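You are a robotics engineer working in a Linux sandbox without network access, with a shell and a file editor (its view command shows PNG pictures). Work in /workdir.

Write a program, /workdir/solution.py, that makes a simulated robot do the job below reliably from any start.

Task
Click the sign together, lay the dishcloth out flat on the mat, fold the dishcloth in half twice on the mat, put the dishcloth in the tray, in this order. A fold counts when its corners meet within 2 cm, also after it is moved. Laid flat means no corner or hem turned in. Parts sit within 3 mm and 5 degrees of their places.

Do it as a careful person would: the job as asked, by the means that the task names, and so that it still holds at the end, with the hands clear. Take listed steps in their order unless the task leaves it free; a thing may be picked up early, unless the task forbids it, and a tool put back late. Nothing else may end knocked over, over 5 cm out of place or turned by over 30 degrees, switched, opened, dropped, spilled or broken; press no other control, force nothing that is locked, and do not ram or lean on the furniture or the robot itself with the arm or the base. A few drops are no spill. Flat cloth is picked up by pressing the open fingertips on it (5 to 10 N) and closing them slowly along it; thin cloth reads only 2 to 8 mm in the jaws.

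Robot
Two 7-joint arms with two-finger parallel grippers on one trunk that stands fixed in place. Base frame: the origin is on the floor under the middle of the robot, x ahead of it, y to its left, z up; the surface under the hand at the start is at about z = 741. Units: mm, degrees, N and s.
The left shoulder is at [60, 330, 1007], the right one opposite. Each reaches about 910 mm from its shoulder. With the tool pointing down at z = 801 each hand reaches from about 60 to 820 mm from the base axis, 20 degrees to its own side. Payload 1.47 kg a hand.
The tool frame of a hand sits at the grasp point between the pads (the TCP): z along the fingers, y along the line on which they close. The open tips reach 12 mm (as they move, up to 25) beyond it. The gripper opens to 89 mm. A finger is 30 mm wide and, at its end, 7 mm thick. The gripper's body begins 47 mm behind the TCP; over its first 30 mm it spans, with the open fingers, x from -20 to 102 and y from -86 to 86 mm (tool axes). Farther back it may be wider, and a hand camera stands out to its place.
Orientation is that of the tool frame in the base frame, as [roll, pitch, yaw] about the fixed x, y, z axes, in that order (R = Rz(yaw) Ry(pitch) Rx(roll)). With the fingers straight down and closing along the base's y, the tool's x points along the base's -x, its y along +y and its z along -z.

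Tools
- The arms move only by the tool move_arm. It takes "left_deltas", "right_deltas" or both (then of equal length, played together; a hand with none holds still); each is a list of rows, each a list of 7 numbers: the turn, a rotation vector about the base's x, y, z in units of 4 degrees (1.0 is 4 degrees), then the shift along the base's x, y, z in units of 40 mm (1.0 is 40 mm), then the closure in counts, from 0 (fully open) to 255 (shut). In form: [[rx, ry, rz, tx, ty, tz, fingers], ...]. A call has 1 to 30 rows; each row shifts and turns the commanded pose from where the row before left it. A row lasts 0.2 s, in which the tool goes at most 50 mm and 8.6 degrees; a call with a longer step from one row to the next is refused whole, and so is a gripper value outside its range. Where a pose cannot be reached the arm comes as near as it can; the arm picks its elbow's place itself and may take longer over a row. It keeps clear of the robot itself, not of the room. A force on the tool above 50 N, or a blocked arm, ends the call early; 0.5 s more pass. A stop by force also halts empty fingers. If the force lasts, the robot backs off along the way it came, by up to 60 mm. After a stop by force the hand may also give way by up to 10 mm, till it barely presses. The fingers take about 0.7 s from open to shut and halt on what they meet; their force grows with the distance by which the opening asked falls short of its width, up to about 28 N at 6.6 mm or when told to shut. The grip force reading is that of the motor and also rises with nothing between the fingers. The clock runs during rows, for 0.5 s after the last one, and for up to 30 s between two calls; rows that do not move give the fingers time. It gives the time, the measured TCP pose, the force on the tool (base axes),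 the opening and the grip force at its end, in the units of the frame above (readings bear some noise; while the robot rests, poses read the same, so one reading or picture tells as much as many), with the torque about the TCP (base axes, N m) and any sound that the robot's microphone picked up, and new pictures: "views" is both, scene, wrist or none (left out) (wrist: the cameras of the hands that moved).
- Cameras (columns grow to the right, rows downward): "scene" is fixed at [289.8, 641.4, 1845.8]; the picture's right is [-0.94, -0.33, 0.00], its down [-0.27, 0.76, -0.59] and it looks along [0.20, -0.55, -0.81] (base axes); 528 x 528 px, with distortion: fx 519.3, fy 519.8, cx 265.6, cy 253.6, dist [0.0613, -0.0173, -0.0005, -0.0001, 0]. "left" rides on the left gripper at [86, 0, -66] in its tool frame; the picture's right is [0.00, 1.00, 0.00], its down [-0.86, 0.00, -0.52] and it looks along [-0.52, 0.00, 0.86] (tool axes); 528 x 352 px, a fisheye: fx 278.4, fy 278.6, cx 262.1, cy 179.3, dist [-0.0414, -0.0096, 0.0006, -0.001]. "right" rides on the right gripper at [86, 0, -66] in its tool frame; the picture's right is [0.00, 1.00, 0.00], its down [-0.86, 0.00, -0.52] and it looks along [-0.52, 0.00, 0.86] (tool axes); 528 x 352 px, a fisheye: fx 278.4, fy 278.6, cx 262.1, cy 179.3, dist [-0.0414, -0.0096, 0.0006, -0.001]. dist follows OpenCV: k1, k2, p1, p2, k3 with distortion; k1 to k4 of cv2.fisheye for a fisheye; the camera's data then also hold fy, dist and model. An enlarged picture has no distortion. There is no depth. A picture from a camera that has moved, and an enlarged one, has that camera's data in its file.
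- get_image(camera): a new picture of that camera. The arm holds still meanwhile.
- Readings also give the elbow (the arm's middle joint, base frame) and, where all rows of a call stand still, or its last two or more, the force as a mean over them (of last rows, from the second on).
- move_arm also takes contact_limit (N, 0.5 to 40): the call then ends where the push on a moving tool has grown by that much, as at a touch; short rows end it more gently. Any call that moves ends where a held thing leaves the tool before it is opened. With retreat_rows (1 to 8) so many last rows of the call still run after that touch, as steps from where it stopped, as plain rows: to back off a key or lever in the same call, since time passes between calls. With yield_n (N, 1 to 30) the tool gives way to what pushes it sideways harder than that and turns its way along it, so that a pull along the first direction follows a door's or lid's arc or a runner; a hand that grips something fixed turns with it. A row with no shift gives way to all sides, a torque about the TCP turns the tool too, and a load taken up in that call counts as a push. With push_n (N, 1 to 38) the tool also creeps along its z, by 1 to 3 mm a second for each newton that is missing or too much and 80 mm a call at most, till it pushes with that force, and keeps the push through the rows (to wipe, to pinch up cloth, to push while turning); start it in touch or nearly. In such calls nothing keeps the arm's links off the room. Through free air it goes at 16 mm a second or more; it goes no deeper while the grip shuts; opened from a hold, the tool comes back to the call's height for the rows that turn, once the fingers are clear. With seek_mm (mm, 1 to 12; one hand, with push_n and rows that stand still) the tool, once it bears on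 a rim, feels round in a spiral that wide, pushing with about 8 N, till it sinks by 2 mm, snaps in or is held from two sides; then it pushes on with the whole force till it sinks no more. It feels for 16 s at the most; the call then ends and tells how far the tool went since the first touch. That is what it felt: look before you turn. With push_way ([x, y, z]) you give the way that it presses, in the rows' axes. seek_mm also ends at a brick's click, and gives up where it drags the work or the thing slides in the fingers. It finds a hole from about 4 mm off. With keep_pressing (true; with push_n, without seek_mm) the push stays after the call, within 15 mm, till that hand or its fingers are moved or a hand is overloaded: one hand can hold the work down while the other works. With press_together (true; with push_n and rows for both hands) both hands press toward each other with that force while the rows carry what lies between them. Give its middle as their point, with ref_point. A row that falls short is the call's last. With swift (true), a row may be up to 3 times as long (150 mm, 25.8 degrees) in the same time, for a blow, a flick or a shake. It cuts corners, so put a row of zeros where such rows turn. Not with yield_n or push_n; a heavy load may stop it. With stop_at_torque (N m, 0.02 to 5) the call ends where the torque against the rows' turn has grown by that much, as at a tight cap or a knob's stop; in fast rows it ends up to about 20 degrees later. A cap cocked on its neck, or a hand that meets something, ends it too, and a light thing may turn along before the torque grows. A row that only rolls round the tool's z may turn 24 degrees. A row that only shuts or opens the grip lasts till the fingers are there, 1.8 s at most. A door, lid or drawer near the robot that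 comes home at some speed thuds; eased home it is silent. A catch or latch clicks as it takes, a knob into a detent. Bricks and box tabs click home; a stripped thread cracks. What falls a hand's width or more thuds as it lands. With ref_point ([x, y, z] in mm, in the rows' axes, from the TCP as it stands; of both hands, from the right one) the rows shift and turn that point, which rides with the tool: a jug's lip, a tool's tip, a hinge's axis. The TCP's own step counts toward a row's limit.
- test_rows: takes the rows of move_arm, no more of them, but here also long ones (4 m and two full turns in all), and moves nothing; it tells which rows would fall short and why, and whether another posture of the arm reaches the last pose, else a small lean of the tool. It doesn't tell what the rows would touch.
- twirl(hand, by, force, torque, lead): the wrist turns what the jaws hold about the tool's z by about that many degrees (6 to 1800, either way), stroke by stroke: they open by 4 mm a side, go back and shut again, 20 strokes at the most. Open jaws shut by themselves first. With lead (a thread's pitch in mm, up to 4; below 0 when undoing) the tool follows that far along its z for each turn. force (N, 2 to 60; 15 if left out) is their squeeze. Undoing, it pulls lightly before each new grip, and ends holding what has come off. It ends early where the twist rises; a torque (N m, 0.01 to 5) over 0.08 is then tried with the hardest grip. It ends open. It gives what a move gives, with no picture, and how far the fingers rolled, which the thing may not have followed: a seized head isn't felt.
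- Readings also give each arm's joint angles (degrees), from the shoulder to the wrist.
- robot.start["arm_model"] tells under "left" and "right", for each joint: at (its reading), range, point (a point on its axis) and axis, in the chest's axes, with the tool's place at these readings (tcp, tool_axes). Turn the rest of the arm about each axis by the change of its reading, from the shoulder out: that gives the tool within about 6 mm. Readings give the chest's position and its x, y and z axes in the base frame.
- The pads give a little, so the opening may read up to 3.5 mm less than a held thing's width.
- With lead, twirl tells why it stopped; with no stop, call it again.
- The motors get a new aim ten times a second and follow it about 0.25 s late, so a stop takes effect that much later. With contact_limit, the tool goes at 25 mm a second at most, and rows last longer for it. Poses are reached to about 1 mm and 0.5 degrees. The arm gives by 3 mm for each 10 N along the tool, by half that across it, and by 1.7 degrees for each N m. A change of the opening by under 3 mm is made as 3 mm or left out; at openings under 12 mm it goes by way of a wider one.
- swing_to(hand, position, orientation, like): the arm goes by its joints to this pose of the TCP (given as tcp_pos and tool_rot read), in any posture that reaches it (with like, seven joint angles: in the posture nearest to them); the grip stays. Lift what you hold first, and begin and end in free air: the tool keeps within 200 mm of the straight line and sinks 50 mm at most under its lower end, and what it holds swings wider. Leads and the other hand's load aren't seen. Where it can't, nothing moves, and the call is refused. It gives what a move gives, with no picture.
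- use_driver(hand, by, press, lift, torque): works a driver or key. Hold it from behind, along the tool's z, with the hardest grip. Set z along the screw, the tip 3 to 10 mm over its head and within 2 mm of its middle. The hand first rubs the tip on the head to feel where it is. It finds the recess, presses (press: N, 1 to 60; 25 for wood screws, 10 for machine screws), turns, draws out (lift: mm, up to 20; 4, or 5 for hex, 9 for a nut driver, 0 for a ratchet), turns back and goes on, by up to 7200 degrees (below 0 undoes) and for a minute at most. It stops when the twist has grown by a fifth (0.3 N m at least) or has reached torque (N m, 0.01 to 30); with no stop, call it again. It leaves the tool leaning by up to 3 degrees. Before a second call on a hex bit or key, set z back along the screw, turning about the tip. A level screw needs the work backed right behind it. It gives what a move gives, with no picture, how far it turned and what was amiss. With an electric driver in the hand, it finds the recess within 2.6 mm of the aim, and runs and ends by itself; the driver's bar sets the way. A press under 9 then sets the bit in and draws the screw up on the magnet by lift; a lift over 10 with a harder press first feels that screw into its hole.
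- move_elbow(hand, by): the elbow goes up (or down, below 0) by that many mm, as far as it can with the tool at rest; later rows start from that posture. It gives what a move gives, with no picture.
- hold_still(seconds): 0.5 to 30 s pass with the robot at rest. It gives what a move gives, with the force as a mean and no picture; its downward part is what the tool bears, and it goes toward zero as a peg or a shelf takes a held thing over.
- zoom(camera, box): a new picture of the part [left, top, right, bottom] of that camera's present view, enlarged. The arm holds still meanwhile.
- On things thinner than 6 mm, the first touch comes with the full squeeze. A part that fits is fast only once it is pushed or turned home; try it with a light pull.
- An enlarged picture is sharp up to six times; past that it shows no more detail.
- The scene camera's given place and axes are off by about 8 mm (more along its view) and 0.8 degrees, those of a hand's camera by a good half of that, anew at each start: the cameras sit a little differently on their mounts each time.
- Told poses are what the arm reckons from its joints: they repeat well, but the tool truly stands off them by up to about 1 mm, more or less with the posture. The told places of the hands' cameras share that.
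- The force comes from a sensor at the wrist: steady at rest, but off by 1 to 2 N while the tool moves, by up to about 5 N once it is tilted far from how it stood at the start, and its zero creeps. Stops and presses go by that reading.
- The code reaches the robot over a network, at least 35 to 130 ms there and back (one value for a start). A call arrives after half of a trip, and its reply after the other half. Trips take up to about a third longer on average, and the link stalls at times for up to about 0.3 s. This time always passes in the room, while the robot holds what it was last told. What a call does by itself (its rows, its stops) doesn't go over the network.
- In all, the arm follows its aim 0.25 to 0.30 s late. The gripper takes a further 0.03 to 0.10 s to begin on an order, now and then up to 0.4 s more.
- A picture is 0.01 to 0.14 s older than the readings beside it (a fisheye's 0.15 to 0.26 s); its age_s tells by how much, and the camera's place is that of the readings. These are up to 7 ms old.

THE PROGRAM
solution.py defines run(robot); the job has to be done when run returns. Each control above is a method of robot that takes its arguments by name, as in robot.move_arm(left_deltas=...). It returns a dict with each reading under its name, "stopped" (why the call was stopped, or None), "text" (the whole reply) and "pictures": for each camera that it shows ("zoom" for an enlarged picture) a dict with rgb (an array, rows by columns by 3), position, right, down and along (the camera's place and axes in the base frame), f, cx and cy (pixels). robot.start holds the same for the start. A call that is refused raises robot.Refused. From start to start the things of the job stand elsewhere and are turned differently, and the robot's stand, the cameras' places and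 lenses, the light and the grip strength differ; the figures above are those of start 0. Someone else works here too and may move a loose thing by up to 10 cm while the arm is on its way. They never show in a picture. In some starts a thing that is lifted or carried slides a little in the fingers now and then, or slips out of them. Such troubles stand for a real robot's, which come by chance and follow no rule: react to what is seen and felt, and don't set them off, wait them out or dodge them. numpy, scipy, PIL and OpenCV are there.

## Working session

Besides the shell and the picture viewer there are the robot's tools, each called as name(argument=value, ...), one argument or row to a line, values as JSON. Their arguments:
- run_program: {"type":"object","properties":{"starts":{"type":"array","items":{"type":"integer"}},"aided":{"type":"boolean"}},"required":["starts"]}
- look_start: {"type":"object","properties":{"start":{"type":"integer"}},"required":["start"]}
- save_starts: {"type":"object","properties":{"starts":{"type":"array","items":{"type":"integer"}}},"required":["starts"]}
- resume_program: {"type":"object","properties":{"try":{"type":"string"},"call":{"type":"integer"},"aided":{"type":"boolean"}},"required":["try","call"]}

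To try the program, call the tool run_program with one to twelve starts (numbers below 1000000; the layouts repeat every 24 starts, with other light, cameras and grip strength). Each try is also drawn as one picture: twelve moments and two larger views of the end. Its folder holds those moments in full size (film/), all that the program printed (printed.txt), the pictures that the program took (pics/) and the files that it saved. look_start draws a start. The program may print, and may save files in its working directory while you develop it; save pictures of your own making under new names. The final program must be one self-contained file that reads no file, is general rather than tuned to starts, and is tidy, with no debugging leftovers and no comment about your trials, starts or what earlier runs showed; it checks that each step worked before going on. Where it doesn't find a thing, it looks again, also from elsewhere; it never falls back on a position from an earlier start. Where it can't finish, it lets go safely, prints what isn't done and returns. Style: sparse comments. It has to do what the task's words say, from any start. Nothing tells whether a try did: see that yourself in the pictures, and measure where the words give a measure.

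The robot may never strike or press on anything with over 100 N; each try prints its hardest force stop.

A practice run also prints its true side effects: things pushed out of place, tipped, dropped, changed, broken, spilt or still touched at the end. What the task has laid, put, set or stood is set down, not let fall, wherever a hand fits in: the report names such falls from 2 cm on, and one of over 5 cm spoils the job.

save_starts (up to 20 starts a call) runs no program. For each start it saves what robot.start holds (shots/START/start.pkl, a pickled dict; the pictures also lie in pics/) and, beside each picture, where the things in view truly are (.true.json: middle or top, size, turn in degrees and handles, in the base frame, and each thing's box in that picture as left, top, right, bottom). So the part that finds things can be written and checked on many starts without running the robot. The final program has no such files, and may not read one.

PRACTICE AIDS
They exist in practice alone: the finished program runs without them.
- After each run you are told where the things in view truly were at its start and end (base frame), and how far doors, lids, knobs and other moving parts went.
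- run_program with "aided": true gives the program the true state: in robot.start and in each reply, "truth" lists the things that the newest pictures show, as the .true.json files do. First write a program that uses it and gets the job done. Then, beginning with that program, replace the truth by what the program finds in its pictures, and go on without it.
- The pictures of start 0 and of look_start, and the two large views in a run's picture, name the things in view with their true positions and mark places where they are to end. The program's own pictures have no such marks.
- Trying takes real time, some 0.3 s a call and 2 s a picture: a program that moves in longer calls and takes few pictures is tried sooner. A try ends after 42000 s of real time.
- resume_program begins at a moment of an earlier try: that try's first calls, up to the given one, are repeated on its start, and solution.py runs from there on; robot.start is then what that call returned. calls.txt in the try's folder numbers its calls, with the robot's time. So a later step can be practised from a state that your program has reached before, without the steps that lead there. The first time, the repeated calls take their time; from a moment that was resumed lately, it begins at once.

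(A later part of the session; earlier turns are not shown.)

run_program(
  starts=[267,268,269,270,271,272,273,274,275,276,265,290],
)

```text
start 267: the program ran to its end; ended at 899 s after 559 calls; force stops 0; side effects: none; picture: runs/194_start267/film.png
truly, at the start (base frame, mm): card frame middle [620.0, -316.0, 769.0], turned -156.0 degrees; offer card middle [679.0, 106.0, 778.0], turned -88.0 degrees; header clip middle [637.0, 122.0, 755.0], turned -90.0 degrees; sign post middle [657.0, -143.0, 749.0], turned 165.0 degrees; sign post middle [663.0, -226.0, 749.0], turned -94.0 degrees; dishcloth middle [408.0, 213.0, 740.0], its own corners [[218.0, 345.0, 702.0], [217.0, 64.0, 725.0], [614.0, 87.0, 741.0], [593.0, 368.0, 741.0]], 100% lying open; mat top [440.0, -150.0, 741.0], turned -90.0 degrees; show tray top [544.0, -545.0, 744.0], turned -101.0 degrees; card block middle [677.0, 106.0, 750.0], turned -88.0 degrees; sign foot middle [665.0, -50.0, 752.0], turned -90.0 degrees
truly, at the end (base frame, mm): card frame middle [664.0, -50.0, 842.0], turned -90.0 degrees; offer card middle [665.0, -50.0, 860.0], turned -90.0 degrees; header clip middle [666.0, -51.0, 895.0], turned -90.0 degrees; sign post middle [665.0, -82.0, 790.0], turned -151.0 degrees; sign post middle [665.0, -18.0, 790.0], turned -150.0 degrees; dishcloth middle [471.0, -525.0, 751.0], its own corners [[532.0, -430.0, 756.0], [530.0, -432.0, 753.0], [532.0, -430.0, 752.0], [533.0, -432.0, 749.0]], 26% lying open; mat top [440.0, -150.0, 741.0], turned -90.0 degrees; show tray top [544.0, -542.0, 744.0], turned -101.0 degrees; tray middle [544.0, -542.0, 772.0], turned -101.0 degrees
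Done.

start 268: the program ran to its end; ended at 1035 s after 616 calls; force stops 0; side effects: none; picture: runs/194_start268/film.png
truly, at the start (base frame, mm): card frame middle [619.0, -209.0, 769.0], turned 18.0 degrees; offer card middle [644.0, 78.0, 778.0], turned -92.0 degrees; header clip middle [706.0, 148.0, 755.0], turned 96.0 degrees; sign post middle [659.0, -328.0, 749.0], turned 115.0 degrees; sign post middle [742.0, -320.0, 749.0], turned -153.0 degrees; dishcloth middle [402.0, 270.0, 739.0], its own corners [[249.0, 472.0, 741.0], [223.0, 204.0, 671.0], [547.0, 77.0, 742.0], [631.0, 345.0, 741.0]], 100% lying open; mat top [440.0, -150.0, 741.0], turned -90.0 degrees; show tray top [490.0, -585.0, 744.0], turned -92.0 degrees; card block middle [642.0, 78.0, 750.0], turned -92.0 degrees; tray middle [490.0, -585.0, 771.0], turned -92.0 degrees; sign foot middle [665.0, -50.0, 752.0], turned -90.0 degrees
truly, at the end (base frame, mm): card frame middle [665.0, -50.0, 842.0], turned 90.0 degrees; offer card middle [665.0, -49.0, 860.0], turned -90.0 degrees; header clip middle [665.0, -50.0, 895.0], turned 90.0 degrees; sign post middle [665.0, -82.0, 790.0], turned -152.0 degrees; sign post middle [665.0, -18.0, 790.0], turned -149.0 degrees; dishcloth middle [432.0, -575.0, 749.0], its own corners [[527.0, -503.0, 746.0], [496.0, -476.0, 756.0], [493.0, -478.0, 753.0], [493.0, -479.0, 751.0]], 28% lying open; mat top [440.0, -150.0, 741.0], turned -90.0 degrees; show tray top [490.0, -585.0, 744.0], turned -92.0 degrees; tray middle [490.0, -585.0, 771.0], turned -92.0 degrees
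Trying again: not all layers of the cloth were taken.
Trying again: not all layers of the cloth were taken.
Done.

start 269: the program ran to its end; ended at 889 s after 533 calls; force stops 0; side effects: none; picture: runs/194_start269/film.png
truly, at the start (base frame, mm): card frame middle [683.0, -55.0, 768.0], turned -178.0 degrees; offer card middle [697.0, 162.0, 778.0], turned -103.0 degrees; header clip middle [634.0, 251.0, 755.0], turned 95.0 degrees; sign post middle [738.0, -223.0, 749.0], turned 125.0 degrees; sign post middle [677.0, -165.0, 749.0], turned -86.0 degrees; dishcloth middle [400.0, 307.0, 739.0], its own corners [[221.0, 406.0, 675.0], [227.0, 132.0, 738.0], [622.0, 213.0, 741.0], [560.0, 488.0, 741.0]], 100% lying open; mat top [440.0, -50.0, 741.0], turned -90.0 degrees; show tray top [524.0, -487.0, 744.0], turned -81.0 degrees; sign foot middle [665.0, 50.0, 752.0], turned -90.0 degrees; card block middle [696.0, 162.0, 750.0], turned -103.0 degrees
truly, at the end (base frame, mm): card frame middle [665.0, 49.0, 842.0], turned -90.0 degrees; offer card middle [665.0, 50.0, 860.0], turned -90.0 degrees; header clip middle [666.0, 49.0, 895.0], turned 91.0 degrees; sign post middle [665.0, 18.0, 790.0], turned -170.0 degrees; sign post middle [664.0, 82.0, 790.0], turned -149.0 degrees; dishcloth middle [521.0, -483.0, 749.0], its own corners [[565.0, -379.0, 761.0], [563.0, -377.0, 752.0], [566.0, -374.0, 751.0], [570.0, -379.0, 745.0]], 27% lying open; mat top [440.0, -50.0, 741.0], turned -90.0 degrees; show tray top [524.0, -487.0, 744.0], turned -81.0 degrees; tray middle [524.0, -487.0, 771.0], turned -81.0 degrees
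Done.

start 270: the program ran to its end; ended at 1015 s after 645 calls; force stops 0; side effects: none; picture: runs/194_start270/film.png
truly, at the start (base frame, mm): card frame middle [730.0, -184.0, 768.0], turned 11.0 degrees; offer card middle [705.0, 273.0, 778.0], turned -88.0 degrees; header clip middle [632.0, 271.0, 755.0], turned 58.0 degrees; sign post middle [732.0, 163.0, 749.0], turned -108.0 degrees; sign post middle [698.0, 32.0, 749.0], turned -12.0 degrees; dishcloth middle [421.0, 375.0, 740.0], its own corners [[241.0, 553.0, 741.0], [213.0, 275.0, 709.0], [593.0, 205.0, 742.0], [638.0, 483.0, 741.0]], 100% lying open; mat top [440.0, 50.0, 741.0], turned -90.0 degrees; show tray top [475.0, -394.0, 744.0], turned -90.0 degrees; card block middle [703.0, 273.0, 750.0], turned -88.0 degrees; sign foot middle [665.0, 150.0, 752.0], turned -90.0 degrees
truly, at the end (base frame, mm): card frame middle [664.0, 149.0, 842.0], turned 90.0 degrees; offer card middle [665.0, 149.0, 860.0], turned -90.0 degrees; header clip middle [666.0, 148.0, 895.0], turned -90.0 degrees; sign post middle [665.0, 182.0, 790.0], turned 152.0 degrees; sign post middle [665.0, 118.0, 790.0], turned 131.0 degrees; dishcloth middle [446.0, -388.0, 750.0], its own corners [[511.0, -297.0, 756.0], [507.0, -290.0, 752.0], [505.0, -287.0, 752.0], [506.0, -289.0, 747.0]], 27% lying open; mat top [440.0, 50.0, 741.0], turned -90.0 degrees; show tray top [475.0, -394.0, 744.0], turned -90.0 degrees; tray middle [475.0, -394.0, 772.0], turned -90.0 degrees
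Trying again: the post has been moved.
Done.

start 271: the program ran to its end; ended at 266 s after 164 calls; force stops 0; side effects: none; picture: runs/194_start271/film.png
truly, at the start (base frame, mm): card frame middle [712.0, -244.0, 768.0], turned 175.0 degrees; offer card middle [581.0, 219.0, 778.0], turned -60.0 degrees; header clip middle [592.0, 334.0, 755.0], turned -137.0 degrees; sign post middle [651.0, -147.0, 749.0], turned -98.0 degrees; sign post middle [597.0, -94.0, 749.0], turned 95.0 degrees; dishcloth middle [361.0, 337.0, 739.0], its own corners [[212.0, 542.0, 741.0], [173.0, 276.0, 679.0], [502.0, 141.0, 742.0], [592.0, 407.0, 741.0]], 100% lying open; mat top [390.0, -50.0, 741.0], turned -90.0 degrees; show tray top [499.0, -434.0, 744.0], turned -95.0 degrees; sign foot middle [615.0, 50.0, 752.0], turned -90.0 degrees; card block middle [579.0, 218.0, 750.0], turned -60.0 degrees; tray middle [499.0, -434.0, 771.0], turned -95.0 degrees; leaflet middle [812.0, 91.0, 873.0], turned -90.0 degrees
truly, at the end (base frame, mm): card frame middle [712.0, -244.0, 768.0], turned 175.0 degrees; offer card middle [581.0, 219.0, 778.0], turned -60.0 degrees; header clip middle [592.0, 334.0, 755.0], turned -137.0 degrees; sign post middle [651.0, -147.0, 749.0], turned -98.0 degrees; sign post middle [597.0, -94.0, 749.0], turned 95.0 degrees; dishcloth middle [361.0, 337.0, 739.0], its own corners [[212.0, 542.0, 741.0], [173.0, 276.0, 679.0], [502.0, 141.0, 742.0], [592.0, 407.0, 741.0]], 100% lying open; mat top [390.0, -50.0, 741.0], turned -90.0 degrees; show tray top [499.0, -434.0, 744.0], turned -95.0 degrees; tray middle [499.0, -434.0, 771.0], turned -95.0 degrees
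Looking again: the views of the foot do not agree.
Looking again: the views of the foot do not agree.
Looking again: the views of the foot do not agree.
Stopped: the things on the table were not found.
Not done: clicking the sign together; laying the cloth out; folding the cloth; putting the cloth in the tray.

start 272: the program ran to its end; ended at 947 s after 583 calls; force stops 0; side effects: none; picture: runs/194_start272/film.png
truly, at the start (base frame, mm): card frame middle [684.0, -127.0, 768.0], turned -114.0 degrees; offer card middle [679.0, 257.0, 778.0], turned -88.0 degrees; header clip middle [702.0, 403.0, 755.0], turned 6.0 degrees; sign post middle [610.0, 261.0, 749.0], turned -27.0 degrees; sign post middle [803.0, -183.0, 749.0], turned 130.0 degrees; dishcloth middle [409.0, 314.0, 740.0], its own corners [[273.0, 526.0, 741.0], [222.0, 265.0, 677.0], [545.0, 121.0, 742.0], [633.0, 347.0, 741.0]], 97% lying open; mat top [440.0, 0.0, 741.0], turned -90.0 degrees; show tray top [522.0, -421.0, 744.0], turned -87.0 degrees; tray middle [522.0, -421.0, 771.0], turned -87.0 degrees; stock carton middle [870.0, -520.0, 795.0], turned -90.0 degrees; card block middle [677.0, 256.0, 750.0], turned -88.0 degrees
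truly, at the end (base frame, mm): card frame middle [664.0, 99.0, 842.0], turned -90.0 degrees; offer card middle [664.0, 100.0, 860.0], turned -90.0 degrees; header clip middle [663.0, 100.0, 895.0], turned -90.0 degrees; sign post middle [665.0, 68.0, 790.0], turned 159.0 degrees; sign post middle [665.0, 132.0, 790.0], turned -128.0 degrees; dishcloth middle [474.0, -416.0, 750.0], its own corners [[534.0, -317.0, 757.0], [532.0, -320.0, 749.0], [534.0, -315.0, 748.0], [536.0, -319.0, 745.0]], 26% lying open; mat top [440.0, 0.0, 741.0], turned -90.0 degrees; show tray top [522.0, -421.0, 744.0], turned -87.0 degrees; tray middle [522.0, -421.0, 772.0], turned -87.0 degrees
Done.

start 273: the program ran to its end; ended at 711 s after 453 calls; force stops 0; side effects: none; picture: runs/194_start273/film.png
truly, at the start (base frame, mm): card frame middle [617.0, -348.0, 769.0], turned 26.0 degrees; offer card middle [626.0, 85.0, 778.0], turned -78.0 degrees; header clip middle [719.0, 137.0, 755.0], turned -104.0 degrees; sign post middle [661.0, -264.0, 749.0], turned -124.0 degrees; sign post middle [740.0, -372.0, 749.0], turned -28.0 degrees; dishcloth middle [470.0, 277.0, 741.0], its own corners [[259.0, 416.0, 741.0], [270.0, 134.0, 741.0], [672.0, 145.0, 741.0], [661.0, 426.0, 741.0]], 100% lying open; mat top [440.0, -150.0, 741.0], turned -90.0 degrees; show tray top [560.0, -562.0, 744.0], turned -90.0 degrees; tray middle [560.0, -562.0, 771.0], turned -90.0 degrees
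truly, at the end (base frame, mm): card frame middle [617.0, -348.0, 769.0], turned 26.0 degrees; offer card middle [626.0, 85.0, 778.0], turned -78.0 degrees; header clip middle [719.0, 137.0, 755.0], turned -104.0 degrees; sign post middle [665.0, -18.0, 790.0], turned -139.0 degrees; sign post middle [673.0, -438.0, 749.0], turned 62.0 degrees; dishcloth middle [389.0, 278.0, 737.0], its own corners [[227.0, 417.0, 681.0], [232.0, 135.0, 690.0], [588.0, 145.0, 741.0], [576.0, 427.0, 741.0]], 94% lying open; mat top [440.0, -150.0, 741.0], turned -90.0 degrees; show tray top [560.0, -562.0, 744.0], turned -90.0 degrees; tray middle [560.0, -562.0, 772.0], turned -90.0 degrees
Trying again: the right arm was stopped: stopped (right hand): the held thing left the tool; the commanded pose is now the measured one.
Trying again: the post slipped out of the fingers.
Stopped: the post was not found.
Not done: clicking the sign together; laying the cloth out; folding the cloth; putting the cloth in the tray.

start 274: the program ran to its end; ended at 308 s after 187 calls; force stops 0; side effects: none; picture: runs/194_start274/film.png
truly, at the start (base frame, mm): card frame middle [700.0, -240.0, 768.0], turned -79.0 degrees; offer card middle [743.0, 162.0, 778.0], turned -100.0 degrees; header clip middle [721.0, 269.0, 755.0], turned -3.0 degrees; sign post middle [676.0, -98.0, 750.0], turned -20.0 degrees; sign post middle [767.0, -70.0, 749.0], turned 109.0 degrees; dishcloth middle [461.0, 312.0, 740.0], its own corners [[267.0, 431.0, 698.0], [274.0, 153.0, 736.0], [673.0, 198.0, 741.0], [637.0, 477.0, 741.0]], 100% lying open; mat top [490.0, -50.0, 741.0], turned -90.0 degrees; show tray top [592.0, -472.0, 744.0], turned -91.0 degrees; card block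 middle [741.0, 163.0, 750.0], turned -100.0 degrees; sign foot middle [715.0, 50.0, 752.0], turned -90.0 degrees; tray middle [592.0, -472.0, 771.0], turned -91.0 degrees
truly, at the end (base frame, mm): card frame middle [700.0, -240.0, 768.0], turned -79.0 degrees; offer card middle [743.0, 162.0, 778.0], turned -100.0 degrees; header clip middle [721.0, 269.0, 755.0], turned -3.0 degrees; sign post middle [676.0, -98.0, 750.0], turned -20.0 degrees; sign post middle [767.0, -70.0, 749.0], turned 109.0 degrees; dishcloth middle [461.0, 312.0, 740.0], its own corners [[267.0, 431.0, 698.0], [274.0, 153.0, 736.0], [673.0, 198.0, 741.0], [637.0, 477.0, 741.0]], 100% lying open; mat top [490.0, -50.0, 741.0], turned -90.0 degrees; show tray top [592.0, -472.0, 744.0], turned -91.0 degrees; tray middle [592.0, -472.0, 771.0], turned -91.0 degrees
Looking again: the views of the foot do not agree.
Looking again: the views of the foot do not agree.
Looking again: the views of the foot do not agree.
Stopped: the things on the table were not found.
Not done: clicking the sign together; laying the cloth out; folding the cloth; putting the cloth in the tray.

start 275: the program ran to its end; ended at 860 s after 535 calls; force stops 0; side effects: none; picture: runs/194_start275/film.png
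truly, at the start (base frame, mm): card frame middle [715.0, -44.0, 768.0], turned 104.0 degrees; offer card middle [625.0, 317.0, 778.0], turned -119.0 degrees; header clip middle [757.0, 408.0, 755.0], turned -20.0 degrees; sign post middle [694.0, -169.0, 749.0], turned -71.0 degrees; sign post middle [615.0, 53.0, 750.0], turned -17.0 degrees; dishcloth middle [399.0, 460.0, 739.0], its own corners [[233.0, 651.0, 740.0], [225.0, 379.0, 673.0], [556.0, 277.0, 742.0], [623.0, 550.0, 741.0]], 99% lying open; mat top [440.0, 50.0, 741.0], turned -90.0 degrees; show tray top [565.0, -367.0, 744.0], turned -94.0 degrees; sign foot middle [665.0, 150.0, 752.0], turned -90.0 degrees; leaflet middle [859.0, 150.0, 873.0], turned -90.0 degrees; tray middle [565.0, -367.0, 771.0], turned -94.0 degrees; card block middle [623.0, 318.0, 750.0], turned -119.0 degrees
truly, at the end (base frame, mm): card frame middle [665.0, 150.0, 842.0], turned 90.0 degrees; offer card middle [665.0, 151.0, 860.0], turned 90.0 degrees; header clip middle [665.0, 151.0, 895.0], turned -90.0 degrees; sign post middle [665.0, 117.0, 790.0], turned -155.0 degrees; sign post middle [665.0, 181.0, 790.0], turned -129.0 degrees; dishcloth middle [495.0, -361.0, 750.0], its own corners [[547.0, -262.0, 756.0], [544.0, -259.0, 753.0], [549.0, -259.0, 752.0], [550.0, -260.0, 749.0]], 26% lying open; mat top [440.0, 50.0, 741.0], turned -90.0 degrees; show tray top [565.0, -367.0, 744.0], turned -94.0 degrees; tray middle [565.0, -367.0, 772.0], turned -94.0 degrees
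Done.

start 276: the program ran to its end; ended at 1243 s after 740 calls; force stops 0; side effects: none; picture: runs/194_start276/film.png
truly, at the start (base frame, mm): card frame middle [670.0, -179.0, 768.0], turned 164.0 degrees; offer card middle [667.0, 197.0, 778.0], turned -78.0 degrees; header clip middle [578.0, 326.0, 755.0], turned 92.0 degrees; sign post middle [657.0, -271.0, 749.0], turned -3.0 degrees; sign post middle [686.0, -101.0, 749.0], turned -130.0 degrees; dishcloth middle [389.0, 295.0, 738.0], its own corners [[229.0, 465.0, 707.0], [228.0, 188.0, 672.0], [565.0, 133.0, 742.0], [595.0, 389.0, 745.0]], 91% lying open; mat top [440.0, -50.0, 741.0], turned -90.0 degrees; show tray top [509.0, -455.0, 744.0], turned -94.0 degrees; sign foot middle [665.0, 50.0, 752.0], turned -90.0 degrees; tray middle [509.0, -455.0, 771.0], turned -94.0 degrees
truly, at the end (base frame, mm): card frame middle [664.0, 49.0, 842.0], turned -90.0 degrees; offer card middle [664.0, 49.0, 860.0], turned -90.0 degrees; header clip middle [664.0, 50.0, 895.0], turned 90.0 degrees; sign post middle [665.0, 18.0, 790.0], turned -142.0 degrees; sign post middle [665.0, 82.0, 790.0], turned -144.0 degrees; dishcloth middle [437.0, -442.0, 750.0], its own corners [[509.0, -350.0, 757.0], [504.0, -350.0, 754.0], [506.0, -346.0, 754.0], [507.0, -350.0, 746.0]], 26% lying open; mat top [440.0, -50.0, 741.0], turned -90.0 degrees; show tray top [509.0, -455.0, 744.0], turned -94.0 degrees; tray middle [509.0, -455.0, 772.0], turned -94.0 degrees
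Trying again: the right arm was stopped: stopped (right hand): the held thing left the tool; the commanded pose is now the measured one.
Trying again: the frame slipped out of the fingers.
Trying again: the frame has been moved.
Trying again: the frame is not seen in the fingers.
Done.

start 265: the program ran to its end; ended at 937 s after 591 calls; force stops 0; side effects: none; picture: runs/194_start265/film.png
truly, at the start (base frame, mm): card frame middle [697.0, -111.0, 769.0], turned 155.0 degrees; offer card middle [720.0, 269.0, 778.0], turned -76.0 degrees; header clip middle [720.0, 394.0, 755.0], turned -136.0 degrees; sign post middle [685.0, 221.0, 750.0], turned -93.0 degrees; sign post middle [765.0, 161.0, 749.0], turned -97.0 degrees; dishcloth middle [477.0, 346.0, 741.0], its own corners [[274.0, 496.0, 736.0], [271.0, 214.0, 738.0], [672.0, 205.0, 741.0], [676.0, 479.0, 741.0]], 100% lying open; mat top [490.0, 0.0, 741.0], turned -90.0 degrees; show tray top [533.0, -393.0, 744.0], turned -91.0 degrees; card block middle [718.0, 269.0, 750.0], turned -76.0 degrees
truly, at the end (base frame, mm): card frame middle [715.0, 100.0, 842.0], turned 89.0 degrees; offer card middle [715.0, 101.0, 860.0], turned -91.0 degrees; header clip middle [717.0, 100.0, 895.0], turned 89.0 degrees; sign post middle [715.0, 68.0, 790.0], turned -150.0 degrees; sign post middle [715.0, 132.0, 790.0], turned -180.0 degrees; dishcloth middle [478.0, -385.0, 750.0], its own corners [[542.0, -292.0, 756.0], [538.0, -287.0, 754.0], [540.0, -286.0, 753.0], [543.0, -289.0, 746.0]], 27% lying open; mat top [490.0, 0.0, 741.0], turned -90.0 degrees; show tray top [533.0, -393.0, 744.0], turned -91.0 degrees; tray middle [533.0, -393.0, 771.0], turned -91.0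 degrees
Done.

start 290: the program ran to its end; ended at 1074 s after 655 calls; force stops 0; side effects: none; picture: runs/194_start290/film.png
truly, at the start (base frame, mm): card frame middle [746.0, -218.0, 768.0], turned 42.0 degrees; offer card middle [724.0, 163.0, 778.0], turned -62.0 degrees; header clip middle [749.0, 254.0, 755.0], turned -138.0 degrees; sign post middle [621.0, 190.0, 749.0], turned 124.0 degrees; sign post middle [667.0, -189.0, 749.0], turned -68.0 degrees; dishcloth middle [449.0, 237.0, 739.0], its own corners [[273.0, 397.0, 711.0], [276.0, 119.0, 690.0], [634.0, 90.0, 742.0], [655.0, 361.0, 741.0]], 95% lying open; mat top [490.0, -100.0, 741.0], turned -90.0 degrees; show tray top [610.0, -449.0, 744.0], turned -94.0 degrees; tray middle [610.0, -449.0, 771.0], turned -94.0 degrees
truly, at the end (base frame, mm): card frame middle [715.0, 0.0, 842.0], turned 91.0 degrees; offer card middle [715.0, 1.0, 860.0], turned -89.0 degrees; header clip middle [716.0, 1.0, 895.0], turned 90.0 degrees; sign post middle [715.0, -32.0, 790.0], turned -10.0 degrees; sign post middle [715.0, 32.0, 790.0], turned -84.0 degrees; dishcloth middle [540.0, -438.0, 750.0], its own corners [[598.0, -340.0, 760.0], [593.0, -338.0, 756.0], [599.0, -339.0, 755.0], [602.0, -342.0, 750.0]], 27% lying open; mat top [490.0, -100.0, 741.0], turned -90.0 degrees; show tray top [610.0, -449.0, 744.0], turned -94.0 degrees; tray middle [610.0, -449.0, 772.0], turned -94.0 degrees
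Done.
```

```bash
cd /workdir; cat src/e_chart.py
```

```text
# ---------------------------------------------------------------- finding things

# Ranges of log R/G, log B/G and log G, each less the table's own.
SHADES = {
    "table": ((-0.09, 0.06), (-0.10, 0.20), (-1.2, 0.5)),
    "mat": ((0.04, 0.135), (-0.32, -0.19), (-0.3, 0.5)),
    "tray": ((-0.14, 0.15), (-0.45, -0.15), (0.42, 2)),
    "paper": ((0.11, 0.25), (-0.30, -0.12), (0.05, 2)),
    "black": ((0.08, 0.26), (-0.25, -0.09), (-1.5, -0.1)),
    "steel": ((0.09, 0.24), (-0.225, -0.08), (0.0, 2)),
    "grey": ((0.08, 0.26), (-0.25, -0.08), (-1.7, 0.5)),
    "red": ((0.62, 3), (-0.45, 0.05), (-1.5, 0.3)),
    "yellow": ((0.1, 0.55), (-3, -0.58), (-1, 2)),
    "brown": ((0.27, 0.62), (-0.95, -0.37), (-0.9, 0.6)),
    "cloth": ((0.145, 3), (-0.37, -0.19), (-1.3, 2)),
}
CELL = 2.0
KIT = ((Foot, 1), (Card, 1), (Clip, 1), (Frame, 1), (Post, 2))
OUTLOOKS = {"left": ((430, 400), (640, 420), (640, 140)), "right": ((640, -60), (640, -350), (440, -130))}


def shades(view):
    """The picture's colours less those of the table, which is the bluest large thing in it.

    Burnt-out white is taken for cloth next to red stripes, and for the tray or paper elsewhere.
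    """
    rgb = cv2.GaussianBlur(view.rgb, (0, 0), 0.9)
    r, g, b = np.log(rgb + 4).transpose(2, 0, 1)
    colours = np.stack([r - g, b - g, g], -1)
    lit = colours[g > np.percentile(g, 90) - 1.3]
    blueness = lit[:, 1] - lit[:, 0]
    mode = np.percentile(blueness, 96)
    for _ in range(3):
        mode = np.median(blueness[np.abs(blueness - mode) < 0.08])
    colours -= np.median(lit[np.abs(blueness - mode) < 0.08], 0)
    burnt = (rgb.max(-1) > 243) & (rgb.min(-1) > 180)
    striped = cv2.dilate(np.uint8(colours[..., 0] > 0.35), np.ones((31, 31)))[burnt]
    colours[burnt] = np.where(striped[:, None], (0.27, -0.27, 1), (0.13, -0.27, 1))
    return colours


def matches(colours, shade):
    low, high = np.transpose(SHADES[shade])
    return ((colours > low) & (colours < high)).all(-1)


def grown(mask, mm):
    """The mask grown by so many millimetres, or shrunk if below zero."""
    if mm < 0:
        return ~grown(~mask, -mm)
    return cv2.distanceTransform(np.uint8(~mask), cv2.DIST_L2, 5) <= mm / CELL


def largest(mask):
    _, labels, stats, _ = cv2.connectedComponentsWithStats(np.uint8(mask))
    return labels == 1 + stats[1:, 4].argmax() if len(stats) > 1 else mask


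def footprint(pieces, half):
    mask = np.zeros((2 * half + 1, 2 * half + 1), np.uint8)
    for piece in pieces:
        cv2.fillConvexPoly(mask, cv2.convexHull(np.int32((piece[:, 1::-1] / CELL + half) * 16)), 1, shift=4)
    return mask > 0


def share(layer, mask):
    """The mean of a layer under a mask, for each place of the mask."""
    return cv2.filter2D(layer, -1, np.float32(mask) / mask.sum(), borderType=cv2.BORDER_CONSTANT)


class Chart:
    """The table seen from above, put together from wide pictures."""

    def __init__(self, views, low=(130, -720), high=(1030, 800)):
        self.views = views
        self.grid = np.stack(np.meshgrid(*(np.arange(a, a + (b - a) // (4 * CELL) * 4 * CELL - 1, CELL) for a, b in zip(low[:2], high[:2])), indexing="ij"), -1)
        self.colours = [shades(view) for view in views]
        self.free = [~own_hand(view, 5 if view.mount.any() else 16) & (colours[..., 2] > -1.7)
                     for view, colours in zip(views, self.colours)]

    def cover(self, pieces, margin=5):
        """Leaves out whatever these pieces account for."""
        self.free = [free & ~stencil(view, pieces, margin) for view, free in zip(self.views, self.free)]

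    def layer(self, shade, z):
        """For each cell at this height, how far the pictures show this shade there; steep views count most."""
        coarse = cv2.resize(self.grid, None, fx=0.25, fy=0.25)
        points = np.dstack([coarse, np.full(coarse.shape[:2], z)])
        shown, seen = 0, 0.02
        for view, colours, free in zip(self.views, self.colours, self.free):
            pixels, weight = (cv2.resize(np.float32(values), self.grid.shape[1::-1])
                              for values in (view.project(points), unit(view.origin - points)[..., 2] ** 6))
            both = cv2.remap(np.float32(np.dstack([matches(colours, shade) & free, free])), pixels, None, cv2.INTER_LINEAR)
            shown, seen = shown + both[..., 0] * weight, seen + both[..., 1] * weight
        return shown / seen

    def best(self, score, yaws):
        """The best value, place and yaw of a map that is made for each yaw."""
        found = []
        for yaw in yaws:
            values = score(turn(Z, yaw))
            cell = np.unravel_index(values.argmax(), values.shape)
            found.append((values[cell], at(self.grid[cell], TABLE), yaw))
        return max(found, key=lambda way: way[0])

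    def slab(self, evidence, size, yaws):
        piece = block((-size[0] / 2, size[0] / 2), (-size[1] / 2, size[1] / 2), (0,))

        def score(R):
            return share(evidence, footprint([piece @ R.T], int(norm(piece[0]) / CELL) + 2))

        return self.best(score, self.best(score, yaws)[2] + np.arange(-2, 2.1, 0.5))

    def find(self, kind, allowed, disturbed):
        """Score and pose for each way in which such a part may lie, the likeliest first."""
        found = [(self.spot(kind, R, allowed), handicap) for R, handicap in kind.lies if disturbed or kind is not Card or not handicap]
        return [way[0] for way in sorted(found, key=lambda way: way[1] - way[0][0])]

    def spot(self, kind, R, allowed):
        """Score and pose of the likeliest part of this kind that lies in orientation R, at any yaw."""
        model = kind(Z * 0, R)
        pieces = placed(model.solid, -model.centre, R)
        floor, top, raised = np.vstack(pieces)[:, 2].min(), np.vstack(pieces)[:, 2].max(), kind.raised * model.upright
        cuts = [(self.layer(kind.shade, round(TABLE + raised + (top - floor) * level)),
                 [piece * kind.core for piece in pieces if piece[:, 2].min() <= floor + (top - floor) * level <= piece[:, 2].max()])
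                for level in kind.levels]
        clutter = 0.5 * self.layer("cloth", 741) + self.layer("brown", 750) if kind is Post else 0

        def score(spin):
            masks = [footprint(placed(cut, 0, spin), 44) for _, cut in cuts]
            around = grown(masks[0], 20) & ~grown(masks[0], 10)
            inside = np.mean([share(layer, mask) for (layer, _), mask in zip(cuts, masks)], 0)
            return (inside - share(0.7 * cuts[0][0] + clutter, around)) * allowed

        value, p, yaw = self.best(score, range(0, 360 if kind is Frame else 180, 10))
        return value, (p + Z * (raised - floor) - turn(Z, yaw) @ model.centre, turn(Z, yaw) @ R)


def look_over(rig, shift=0):
    """Wide pictures of the whole table, each with the camera that took it."""
    views = {}
    for hand in rig.hands:
        hand.other.park()
        hand.grip(89)
        for place in OUTLOOKS[hand.side]:
            place = at(place, TABLE) + shift * Y - abs(shift) * X
            R = tool(0 if place[0] > 560 else hand.outward(place), 31)
            hand.go(hand.eye.pose(place, R, 390), R)
            views[hand.eye.wide()] = hand.eye
    return views


def find_furniture(rig, chart):
    """Places the table's edges, the mat, the leaflet and the carton."""
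    table, paper = chart.layer("table", 741), chart.layer("paper", 741)
    rig.low, rig.high = np.percentile(chart.grid[grown(grown(table > 0.5, -8), 8)], (0.05, 99.95), axis=0)
    sure, p, yaw = chart.slab(chart.layer("mat", 741) - table, (330, 460), range(-16, 17, 4))
    rig.mat = at(p, MAT), yaw

    def foot_line(R):
        bands = ([block((0, 24), (-210, 210), (0,))], [block((-20, 0), (-210, 210), (0,))],
                 [block((0, 24), (212 * s, 240 * s), (0,)) for s in (1, -1)])
        return sum(share(layer, footprint(placed(band, 0, R), 130)) for layer, band in zip((paper, table, table / 2), bands))

    upright, p, yaw = chart.best(foot_line, range(-40, 41, 2))
    if sure < 0.5 or upright < 1.5:
        raise Failed("the mat and the leaflet are not in sight")
    R = turn(Z, yaw)
    rig.fixtures = {"leaflet": [Box(p + R @ (96 + 46 * s, 0, 133), R @ turn(Y, -19 * s), (12, 424, 284)) for s in (-1, 1)]}
    brown = largest(grown(grown(chart.layer("brown", 810) > 0.5, -25), 25))
    if brown.any():
        middle, size, yaw = cv2.minAreaRect(np.float32(chart.grid[brown]))
        rig.fixtures["carton"] = [Box(at(middle, TABLE + 58), turn(Z, yaw), (*np.maximum(np.add(size, 30), 200), 116))]


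def walls(tray):
    """The tray's flared walls, each in three bands."""
    leans, boxes = np.array([45, 32]), []
    for axis, sign, depth in itertools.product((0, 1), (1, -1), (11, 32, 53)):
        half = tray.half[:2] - 1.5 - depth * sin(leans) / cos(leans)
        boxes.append(Box(tray.centre + Z * (32 - depth) + tray.R[:, axis] * sign * half[axis], tray.R @ turn((Y, -X)[axis], sign * leans[axis]),
                         np.where(np.arange(3) == axis, 6, (*(2 * half), 22 / cos(leans[axis])))))
    return boxes


def find_tray(rig, chart):
    evidence = chart.layer("tray", 803) - chart.layer("table", 803) - chart.layer("mat", 803)
    evidence -= chart.grid[..., 1] > rig.mat[0][1] - 150
    sure, p, yaw = chart.slab(evidence, (406, 274), range(-90, 90, 4))
    dbg2('tray sure %.2f' % sure, p, yaw)  #dbg
    if sure < 0.3:
        raise Failed("the tray is not in sight")
    rig.tray = Box(p + Z * 32, turn(Z, yaw), (412, 280, 64))
    rig.fixtures["tray"] = walls(rig.tray)


def mask_known(rig, chart, sought=None):
    """Covers all that is known in the pictures and returns the cells in which a part could be."""
    lettering = Box(rig.mat[0] - heading(rig.mat[1]) * 141, turn(Z, rig.mat[1]), (16, 120, 1))
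    floor = Box(at(rig.tray.centre, TABLE), rig.tray.R, (290, 200, 1))
    for view, free in zip(chart.views, chart.free):
        ground = view.onto(np.indices(view.size).T, TABLE)[..., :2]
        free &= ((ground > rig.low + 10) & (ground < rig.high - 10)).all(-1)
    for box in itertools.chain([lettering, floor], *(boxes for name, boxes in rig.fixtures.items()
                                                     if name != "block" or type(sought) is not Card)):
        chart.cover([box.lattice()], 4)
    for part in rig.parts:
        if not part.stands_on(sought):
            chart.cover(part.pieces(), 2)
    allowed = ((chart.grid > rig.low + 25) & (chart.grid < rig.high - 25)).all(-1)
    return allowed & (rig.fixtures["leaflet"][0].distance(np.dstack([chart.grid, np.full(allowed.shape, TABLE)])) > 4)


def find_parts(rig, views):
    """Adds the parts that are not accounted for, leaving out places where a closer look has shown nothing."""
    chart = Chart(views, rig.low, rig.high)
    free = mask_known(rig, chart) * np.clip(1.25 - norm(chart.grid - rig.mat[0][:2]) / 1500, 0, 1)
    for kind, count in KIT:
        allowed = free.copy()
        for part in rig.doubted:
            allowed *= (norm(chart.grid - part.centre[:2]) > 30) | (type(part) is not kind)
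        for _ in range(count - len(rig.all(kind))):
            sure, pose = chart.find(kind, allowed, rig.disturbed)[0]
            if sure > 0.33:
                rig.parts.append(kind(*pose))
                chart.cover(rig.parts[-1].pieces(), 6)


def settle_on(rig, part, views, reach):
    """Fits a part that rests on the table; returns the share of its outline that the pictures confirm."""
    lean, rise = 3 if type(part) is Card and part.in_block else 0, 0.3 if views[0].mount.any() else 5
    return measure(rig, part, views, (reach, reach, rise), (lean, 0, reach),
                   [r for r in (12, 8, 5, 3, 2, 1, 0.6) if r <= 1.5 * reach], turn(Z, bearing(part.R[:, 0])))


def best_fit(rig, part, sighting, view):
    """Support and pose of the part near a rough sighting; a partial fit, as of a half-hidden part, serves as a new sighting."""
    fits = []
    for _ in range(3):
        for guess in sighting.guesses():
            part.place(*guess)
            support = settle_on(rig, part, [view], 6) - 0.17 * (type(part) is Post and part.upright)
            fits.append((support * all(box.distance(part.centre) > 2 for box in rig.fixtures.get("block", [])), part.pose))
        support, pose = max(fits, key=lambda way: way[0])
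        former, sighting = sighting, type(part)(*pose)
        if not 0.35 < support < 0.8 or norm(sighting.centre - former.centre) < 4:
            break
    return support, pose


def recognise(rig, part, eye):
    """Searches for the part around its last place and measures it."""
    kind, before = type(part), part.pose
    chart = Chart([eye.wide()], part.centre - 170, part.centre + 170)
    nearness = np.clip(1.1 - norm(chart.grid - part.centre[:2]) / 400, 0, 1)
    found = chart.find(kind, mask_known(rig, chart, part) * nearness, rig.disturbed)
    if found[0][0] < 0.25:
        return False
    sightings = [kind(p, R @ turn(Z, 180) if kind is Foot and R[:, 0] @ part.R[:, 0] < 0 else R)
                 for sure, (p, R) in found[:None if rig.disturbed else 1] if sure > 0.25]
    view = eye.zoom(sightings[0].centre, 170)
    support, pose = max((best_fit(rig, part, sighting, view) for sighting in sightings), key=lambda way: way[0])
    part.confirmed = support > 0.63
    part.place(*(pose if part.confirmed else before))
    if part.confirmed:
        part.read(view)
        chart.cover(part.pieces(), 3)
        cloth = grown(grown(chart.layer("cloth", TABLE + 5) > 0.5, -6), 6)
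        part.touches_cloth = (cloth & (norm(chart.grid - part.centre[:2]) < 30)).sum() > 10
        dbg2('near cloth', part.name, np.min(norm(chart.grid - part.centre[:2])[cloth], initial=200).round(), part.touches_cloth)  #dbg
        if kind is Card and part.in_block:
            rig.fixtures["block"] = [Box(at(part.p, TABLE + 10), turn(Z, bearing(part.R[:, 0])), (76, 28, 20))]
    return part.confirmed


def inspect(rig, part, anew=True):
    """Looks at a part from close by, from several places if need be, and anew if it lies far off; tells whether it is there."""
    hands = sorted((hand for hand in rig.hands if not hand.held), key=lambda hand: norm(part.p - hand.chain.shoulder))
    tried, expected = [], part.centre
    for hand in hands:
        spots = hand.eye.vantages(part.centre, hand.outward(part.p) + np.arange(-70, 71, 35), (20, 35, 50, 65), (250,), alone=True)

        def drawback(spot):
            camera = spot[0] + spot[1] @ hand.eye.place
            ray = unit(part.centre - camera)
            hidden = np.any([box.hides(camera, part.pieces()[0], 4) for box in neighbours(rig, part)], 0).mean()
            askance = abs(abs(ray @ part.R[:, 1]) - part.facing) * (abs(part.R[2, 1]) < 0.5)
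            return (spot[3] + 8 * (1 + ray[2]) + 12 * askance + 15 * hidden
                    + sum(max(0, 40 - norm(turn_between(R, spot[1]))) for R in tried) / 4)

        for _ in range(min(len(spots), 3 - len(tried))):
            spot = min(spots, key=drawback)
            tried.append(spot[1])
            hand.other.park()
            hand.grip(89)
            hand.go(*spot[:3])
            if recognise(rig, part, hand.eye):
                return not anew or norm(part.centre - expected) < 70 or inspect(rig, part, False)
    return False


def take_stock(rig, views, kinds):
    """Finds parts in the wide pictures and keeps those of these kinds only if a closer look bears them out."""
    for _ in range(4):
        find_parts(rig, views)
        wrong = [part for kind in kinds for part in rig.all(kind) if not (part.host or part.confirmed or inspect(rig, part))]
        rig.doubted += wrong
        rig.parts = [part for part in rig.parts if part not in wrong]
        if not wrong:
            return


def votes(rig, kind, view):
    """What each pixel says for or against a part of this kind along its ray.

    What known things hide does not count against it, and a ground that may have its shade counts less for it.
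    """
    colours, mat = shades(view), Box(rig.mat[0], turn(Z, rig.mat[1]), (340, 470, 1))
    top = block(*np.transpose([rig.low, rig.high]), (TABLE,))
    ground = view.onto(np.indices(view.size).T, TABLE)
    doubtful = ((ground < top[0] - Z) | (ground > top[-1] + Z)).any(-1)
    doubtful |= stencil(view, [box.lattice() for name in ("leaflet", "carton") for box in rig.fixtures.get(name, [])], 2)
    match = matches(colours, kind.shade) | matches(colours, "grey") & (mat.distance(ground) > 3) & (kind is Frame)
    known = [piece for part in rig.parts for piece in part.pieces()] + [box.lattice() for box in rig.fixtures.get("block", [])]
    alike = [piece for part in rig.parts if part.shade == kind.shade for piece in part.pieces()]
    return np.where(match, 1 - 0.6 * doubtful, -2.0 * ~stencil(view, known, 1)) * ~stencil(view, alike, 2) * ~own_hand(view, 5)


class Hull:
    """For each cell of space, how far the pictures agree on a part of this kind there."""

    def __init__(self, rig, kind, views, low, high, cell):
        self.foot, self.kind, self.low, self.cell = rig.all(Foot)[0], kind, at(np.maximum(low[:2], rig.low + 20), TABLE + 1), cell
        spans = [np.arange(a, b, cell) for a, b in zip(self.low, at(np.minimum(high[:2], rig.high - 20), TABLE + 200))]
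        self.grid = np.stack(np.meshgrid(*spans, indexing="ij"), -1)
        total = sum(cv2.remap(np.float32(votes(rig, kind, view)), np.float32(view.project(self.grid)).reshape(len(self.grid), -1, 2),
                              None, cv2.INTER_LINEAR) for view in views)
        self.values, leaflet = np.clip(total / 3, -1, 1).reshape(self.grid.shape[:3]), rig.fixtures["leaflet"][0]
        live, self.gaps = self.values > -1, np.full(self.values.shape, 99.0)
        self.gaps[live] = rig.clearance(np.pad(self.grid[live], ((0, 0), (0, 1)))[:, None])
        behind = (self.grid - leaflet.centre) @ leaflet.R
        self.values[(self.gaps < -2) | (behind[..., 0] > 0) & (np.abs(behind[..., 1]) < 220)] = -1

    def at(self, points):
        """The agreement at these points, and how far they are from anything that could bear the part."""
        cells = np.rint((points - self.low) / self.cell).astype(int)
        inside = np.clip(cells, 0, np.subtract(self.values.shape, 1))
        index = tuple(np.moveaxis(inside, -1, 0))
        return np.where((cells == inside).all(-1), self.values[index], -1), self.gaps[index]

    def tumbled(self):
        """Scores and poses of the part in any orientation, found by letting random ones climb."""
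        rng, model = np.random.default_rng(0), self.kind(0 * Z, np.eye(3))
        points, seeds = model.marrow(), self.grid[self.values > 0.35]
        if not len(seeds):
            return []

        def score(centres, turns):
            values, gaps = self.at(np.einsum("nij,kj->nki", turns.as_matrix(), points) + centres[:, None])
            return values.mean(1) - np.clip(gaps.min(1) - 6, 0, 40) / 40 - norm((centres - self.foot.p)[:, :2]) / 2000

        turns = Rotation.from_quat(rng.normal(size=(20000, 4)))
        centres = rng.choice(seeds, len(turns)) - turns.apply(rng.choice(points, len(turns)))
        scores = score(centres, turns)
        for spread in np.repeat((8, 5, 3, 2, 1), 12):
            best = scores.argsort()[-int(80 * spread):]
            centres, turns, scores = centres[best], turns[best], scores[best]
            moved = centres + rng.normal(0, spread / 2, centres.shape)
            turned = Rotation.from_rotvec(rng.normal(0, spread / 50, centres.shape)) * turns
            now = score(moved, turned)
            better = now > scores
            centres[better], scores[better] = moved[better], now[better]
            turns = Rotation.from_quat(np.where(better[:, None], turned.as_quat(), turns.as_quat()))
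        return [(value, (centre - R @ model.centre, R)) for value, centre, R in zip(scores, centres, turns.as_matrix())]

    def perched(self):
        """Scores and poses of a post that stands on the foot; only its top shows."""
        places = block(range(-50, 51, 2), range(-24, 25, 2), (14,)) @ self.foot.R.T + self.foot.p
        scores = self.at(places[:, None] + barrel([(6, 60), (3, 60), (2, 68)]))[0].mean(1)
        return [(scores.max(), (places[scores.argmax()], np.eye(3)))]

    def likeliest(self, count):
        """The best few poses that differ from each other, as parts."""
        found = []
        for score, pose in sorted(self.tumbled() + (self.perched() if self.kind is Post else []), key=lambda way: -way[0]):
            part = self.kind(*pose)
            if score > 0.1 and all(norm(part.centre - other.centre) > 8 or abs(part.R[:, 2] @ other.R[:, 2]) < 0.9 for other in found):
                found.append(part)
                dbg2('  hull', part.name, round(float(score), 2), fmt(part.centre), fmt(part.R.T * 100))  #dbg
                if len(found) == count:
                    break
        return found


def circle(rig, point):
    """Wide and enlarged pictures of a place from up to four different sides."""
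    wides, zooms, rays = [], [], []
    for hand in sorted(rig.hands, key=lambda hand: -norm(point - hand.chain.shoulder)):
        spots = hand.eye.vantages(point, hand.outward(point) + np.arange(-90, 91, 30), (10, 30, 50, 65), (250,), alone=True)
        spots = [(spot, unit(point - spot[0] - spot[1] @ hand.eye.place)) for spot in spots]
        for _ in range(min(len(spots), 4 - len(rays) if rays or norm(point - hand.chain.shoulder) < norm(point - hand.other.chain.shoulder) else 2)):
            spot, ray = min(spots, key=lambda way: way[0][3] / 40 - min((norm(way[1] - ray) for ray in rays), default=0) + 0.5 * way[1][2])
            rays.append(ray)
            with contextlib.suppress(Failed):
                hand.other.park()
                hand.grip(89)
                hand.go(*spot[:3])
                wides.append(hand.eye.wide())
                zooms.append(hand.eye.zoom(point, 170))
    return wides, zooms


def examine(rig, kind, centre, expected=()):
    """Looks from several sides for a part that rests at this place in whatever way; adds and returns it if it is there."""
    (wides, zooms), foot, fits = circle(rig, centre), rig.all(Foot)[0], []
    if KEEP_HUNT: pickle.dump(dict(kind=kind.__name__, centre=centre, expected=[q.pose for q in expected], views=[[({**v.picture, 'rgb': cv2.imencode('.png', v.picture['rgb'])[1]}, v.p, v.R, v.width, v.mount) for v in vs] for vs in (wides, zooms)]), open('hunt%d.pkl' % len(LOG), 'wb')); keep(rig, 'huntstate%d.pkl' % len(LOG))  #dbg
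    if not wides:
        return None
    if expected:
        settle_on(rig, foot, zooms, 4)
    hull = Hull(rig, kind, wides, centre - 90, centre + 90, 2.5)
    for sighting in (*expected, *hull.likeliest(3)):
        for part in (kind(*guess) for guess in sighting.guesses()[:None if kind is Post else 1]):
            rig.parts.append(part)
            support = measure(rig, part, zooms, (4, 4, 4), (5, 5, 5))
            agreement = hull.at(part.marrow() @ part.R.T + part.centre)[0].mean()
            fits.append(((support + 0.2 * agreement) * (agreement > 0.1), rig.parts.pop()))
    support, part = max(fits, key=lambda way: way[0], default=(0, None))
    if support < 0.58:
        return None
    part.read(max(zooms, key=lambda view: abs(view.axes[2] @ part.R[:, 1])))
    part.confirmed = True
    rig.parts.append(part)
    dbg('HUNTED', part.name, round(support, 2), fmt(part.centre), fmt(part.R.T * 100))  #dbg
    return part


def hunt(rig, kind, views):
    """Searches the table for a part that has come to rest in some odd way, leaning or lying on other things."""
    table = Hull(rig, kind, views, rig.low, rig.high, 5)
    for _ in range(3):
        rough = table.likeliest(1)
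        if not rough or examine(rig, kind, rough[0].centre):
            return
        table.values[norm(table.grid - rough[0].centre) < 45] = -1


def survey(rig):
    """Charts the table and calibrates both cameras on the sign's foot."""
    views = {}
    for shift in (0, 60, -60):
        views.update(look_over(rig, shift))
        try:
            chart = Chart(list(views))
            find_furniture(rig, chart)
            find_tray(rig, chart)
            take_stock(rig, list(views), [Foot])
            for foot, hand in itertools.product(rig.all(Foot), rig.hands):
                if not hand.eye.calibrated:
                    calibrate(hand, foot)
        except Failed as why:
            print(f"Looking again: {why}.")
        if all(hand.eye.calibrated for hand in rig.hands):
            break
        rig.parts, rig.doubted = [], []
    else:
        raise Failed("the things on the table were not found")
    chart = Chart([view.mounted(eye.mount) for view, eye in views.items()])
    find_furniture(rig, chart)
    find_tray(rig, chart)
    rig.parts = rig.all(Foot)
    take_stock(rig, chart.views, [kind for kind, _ in KIT])
```

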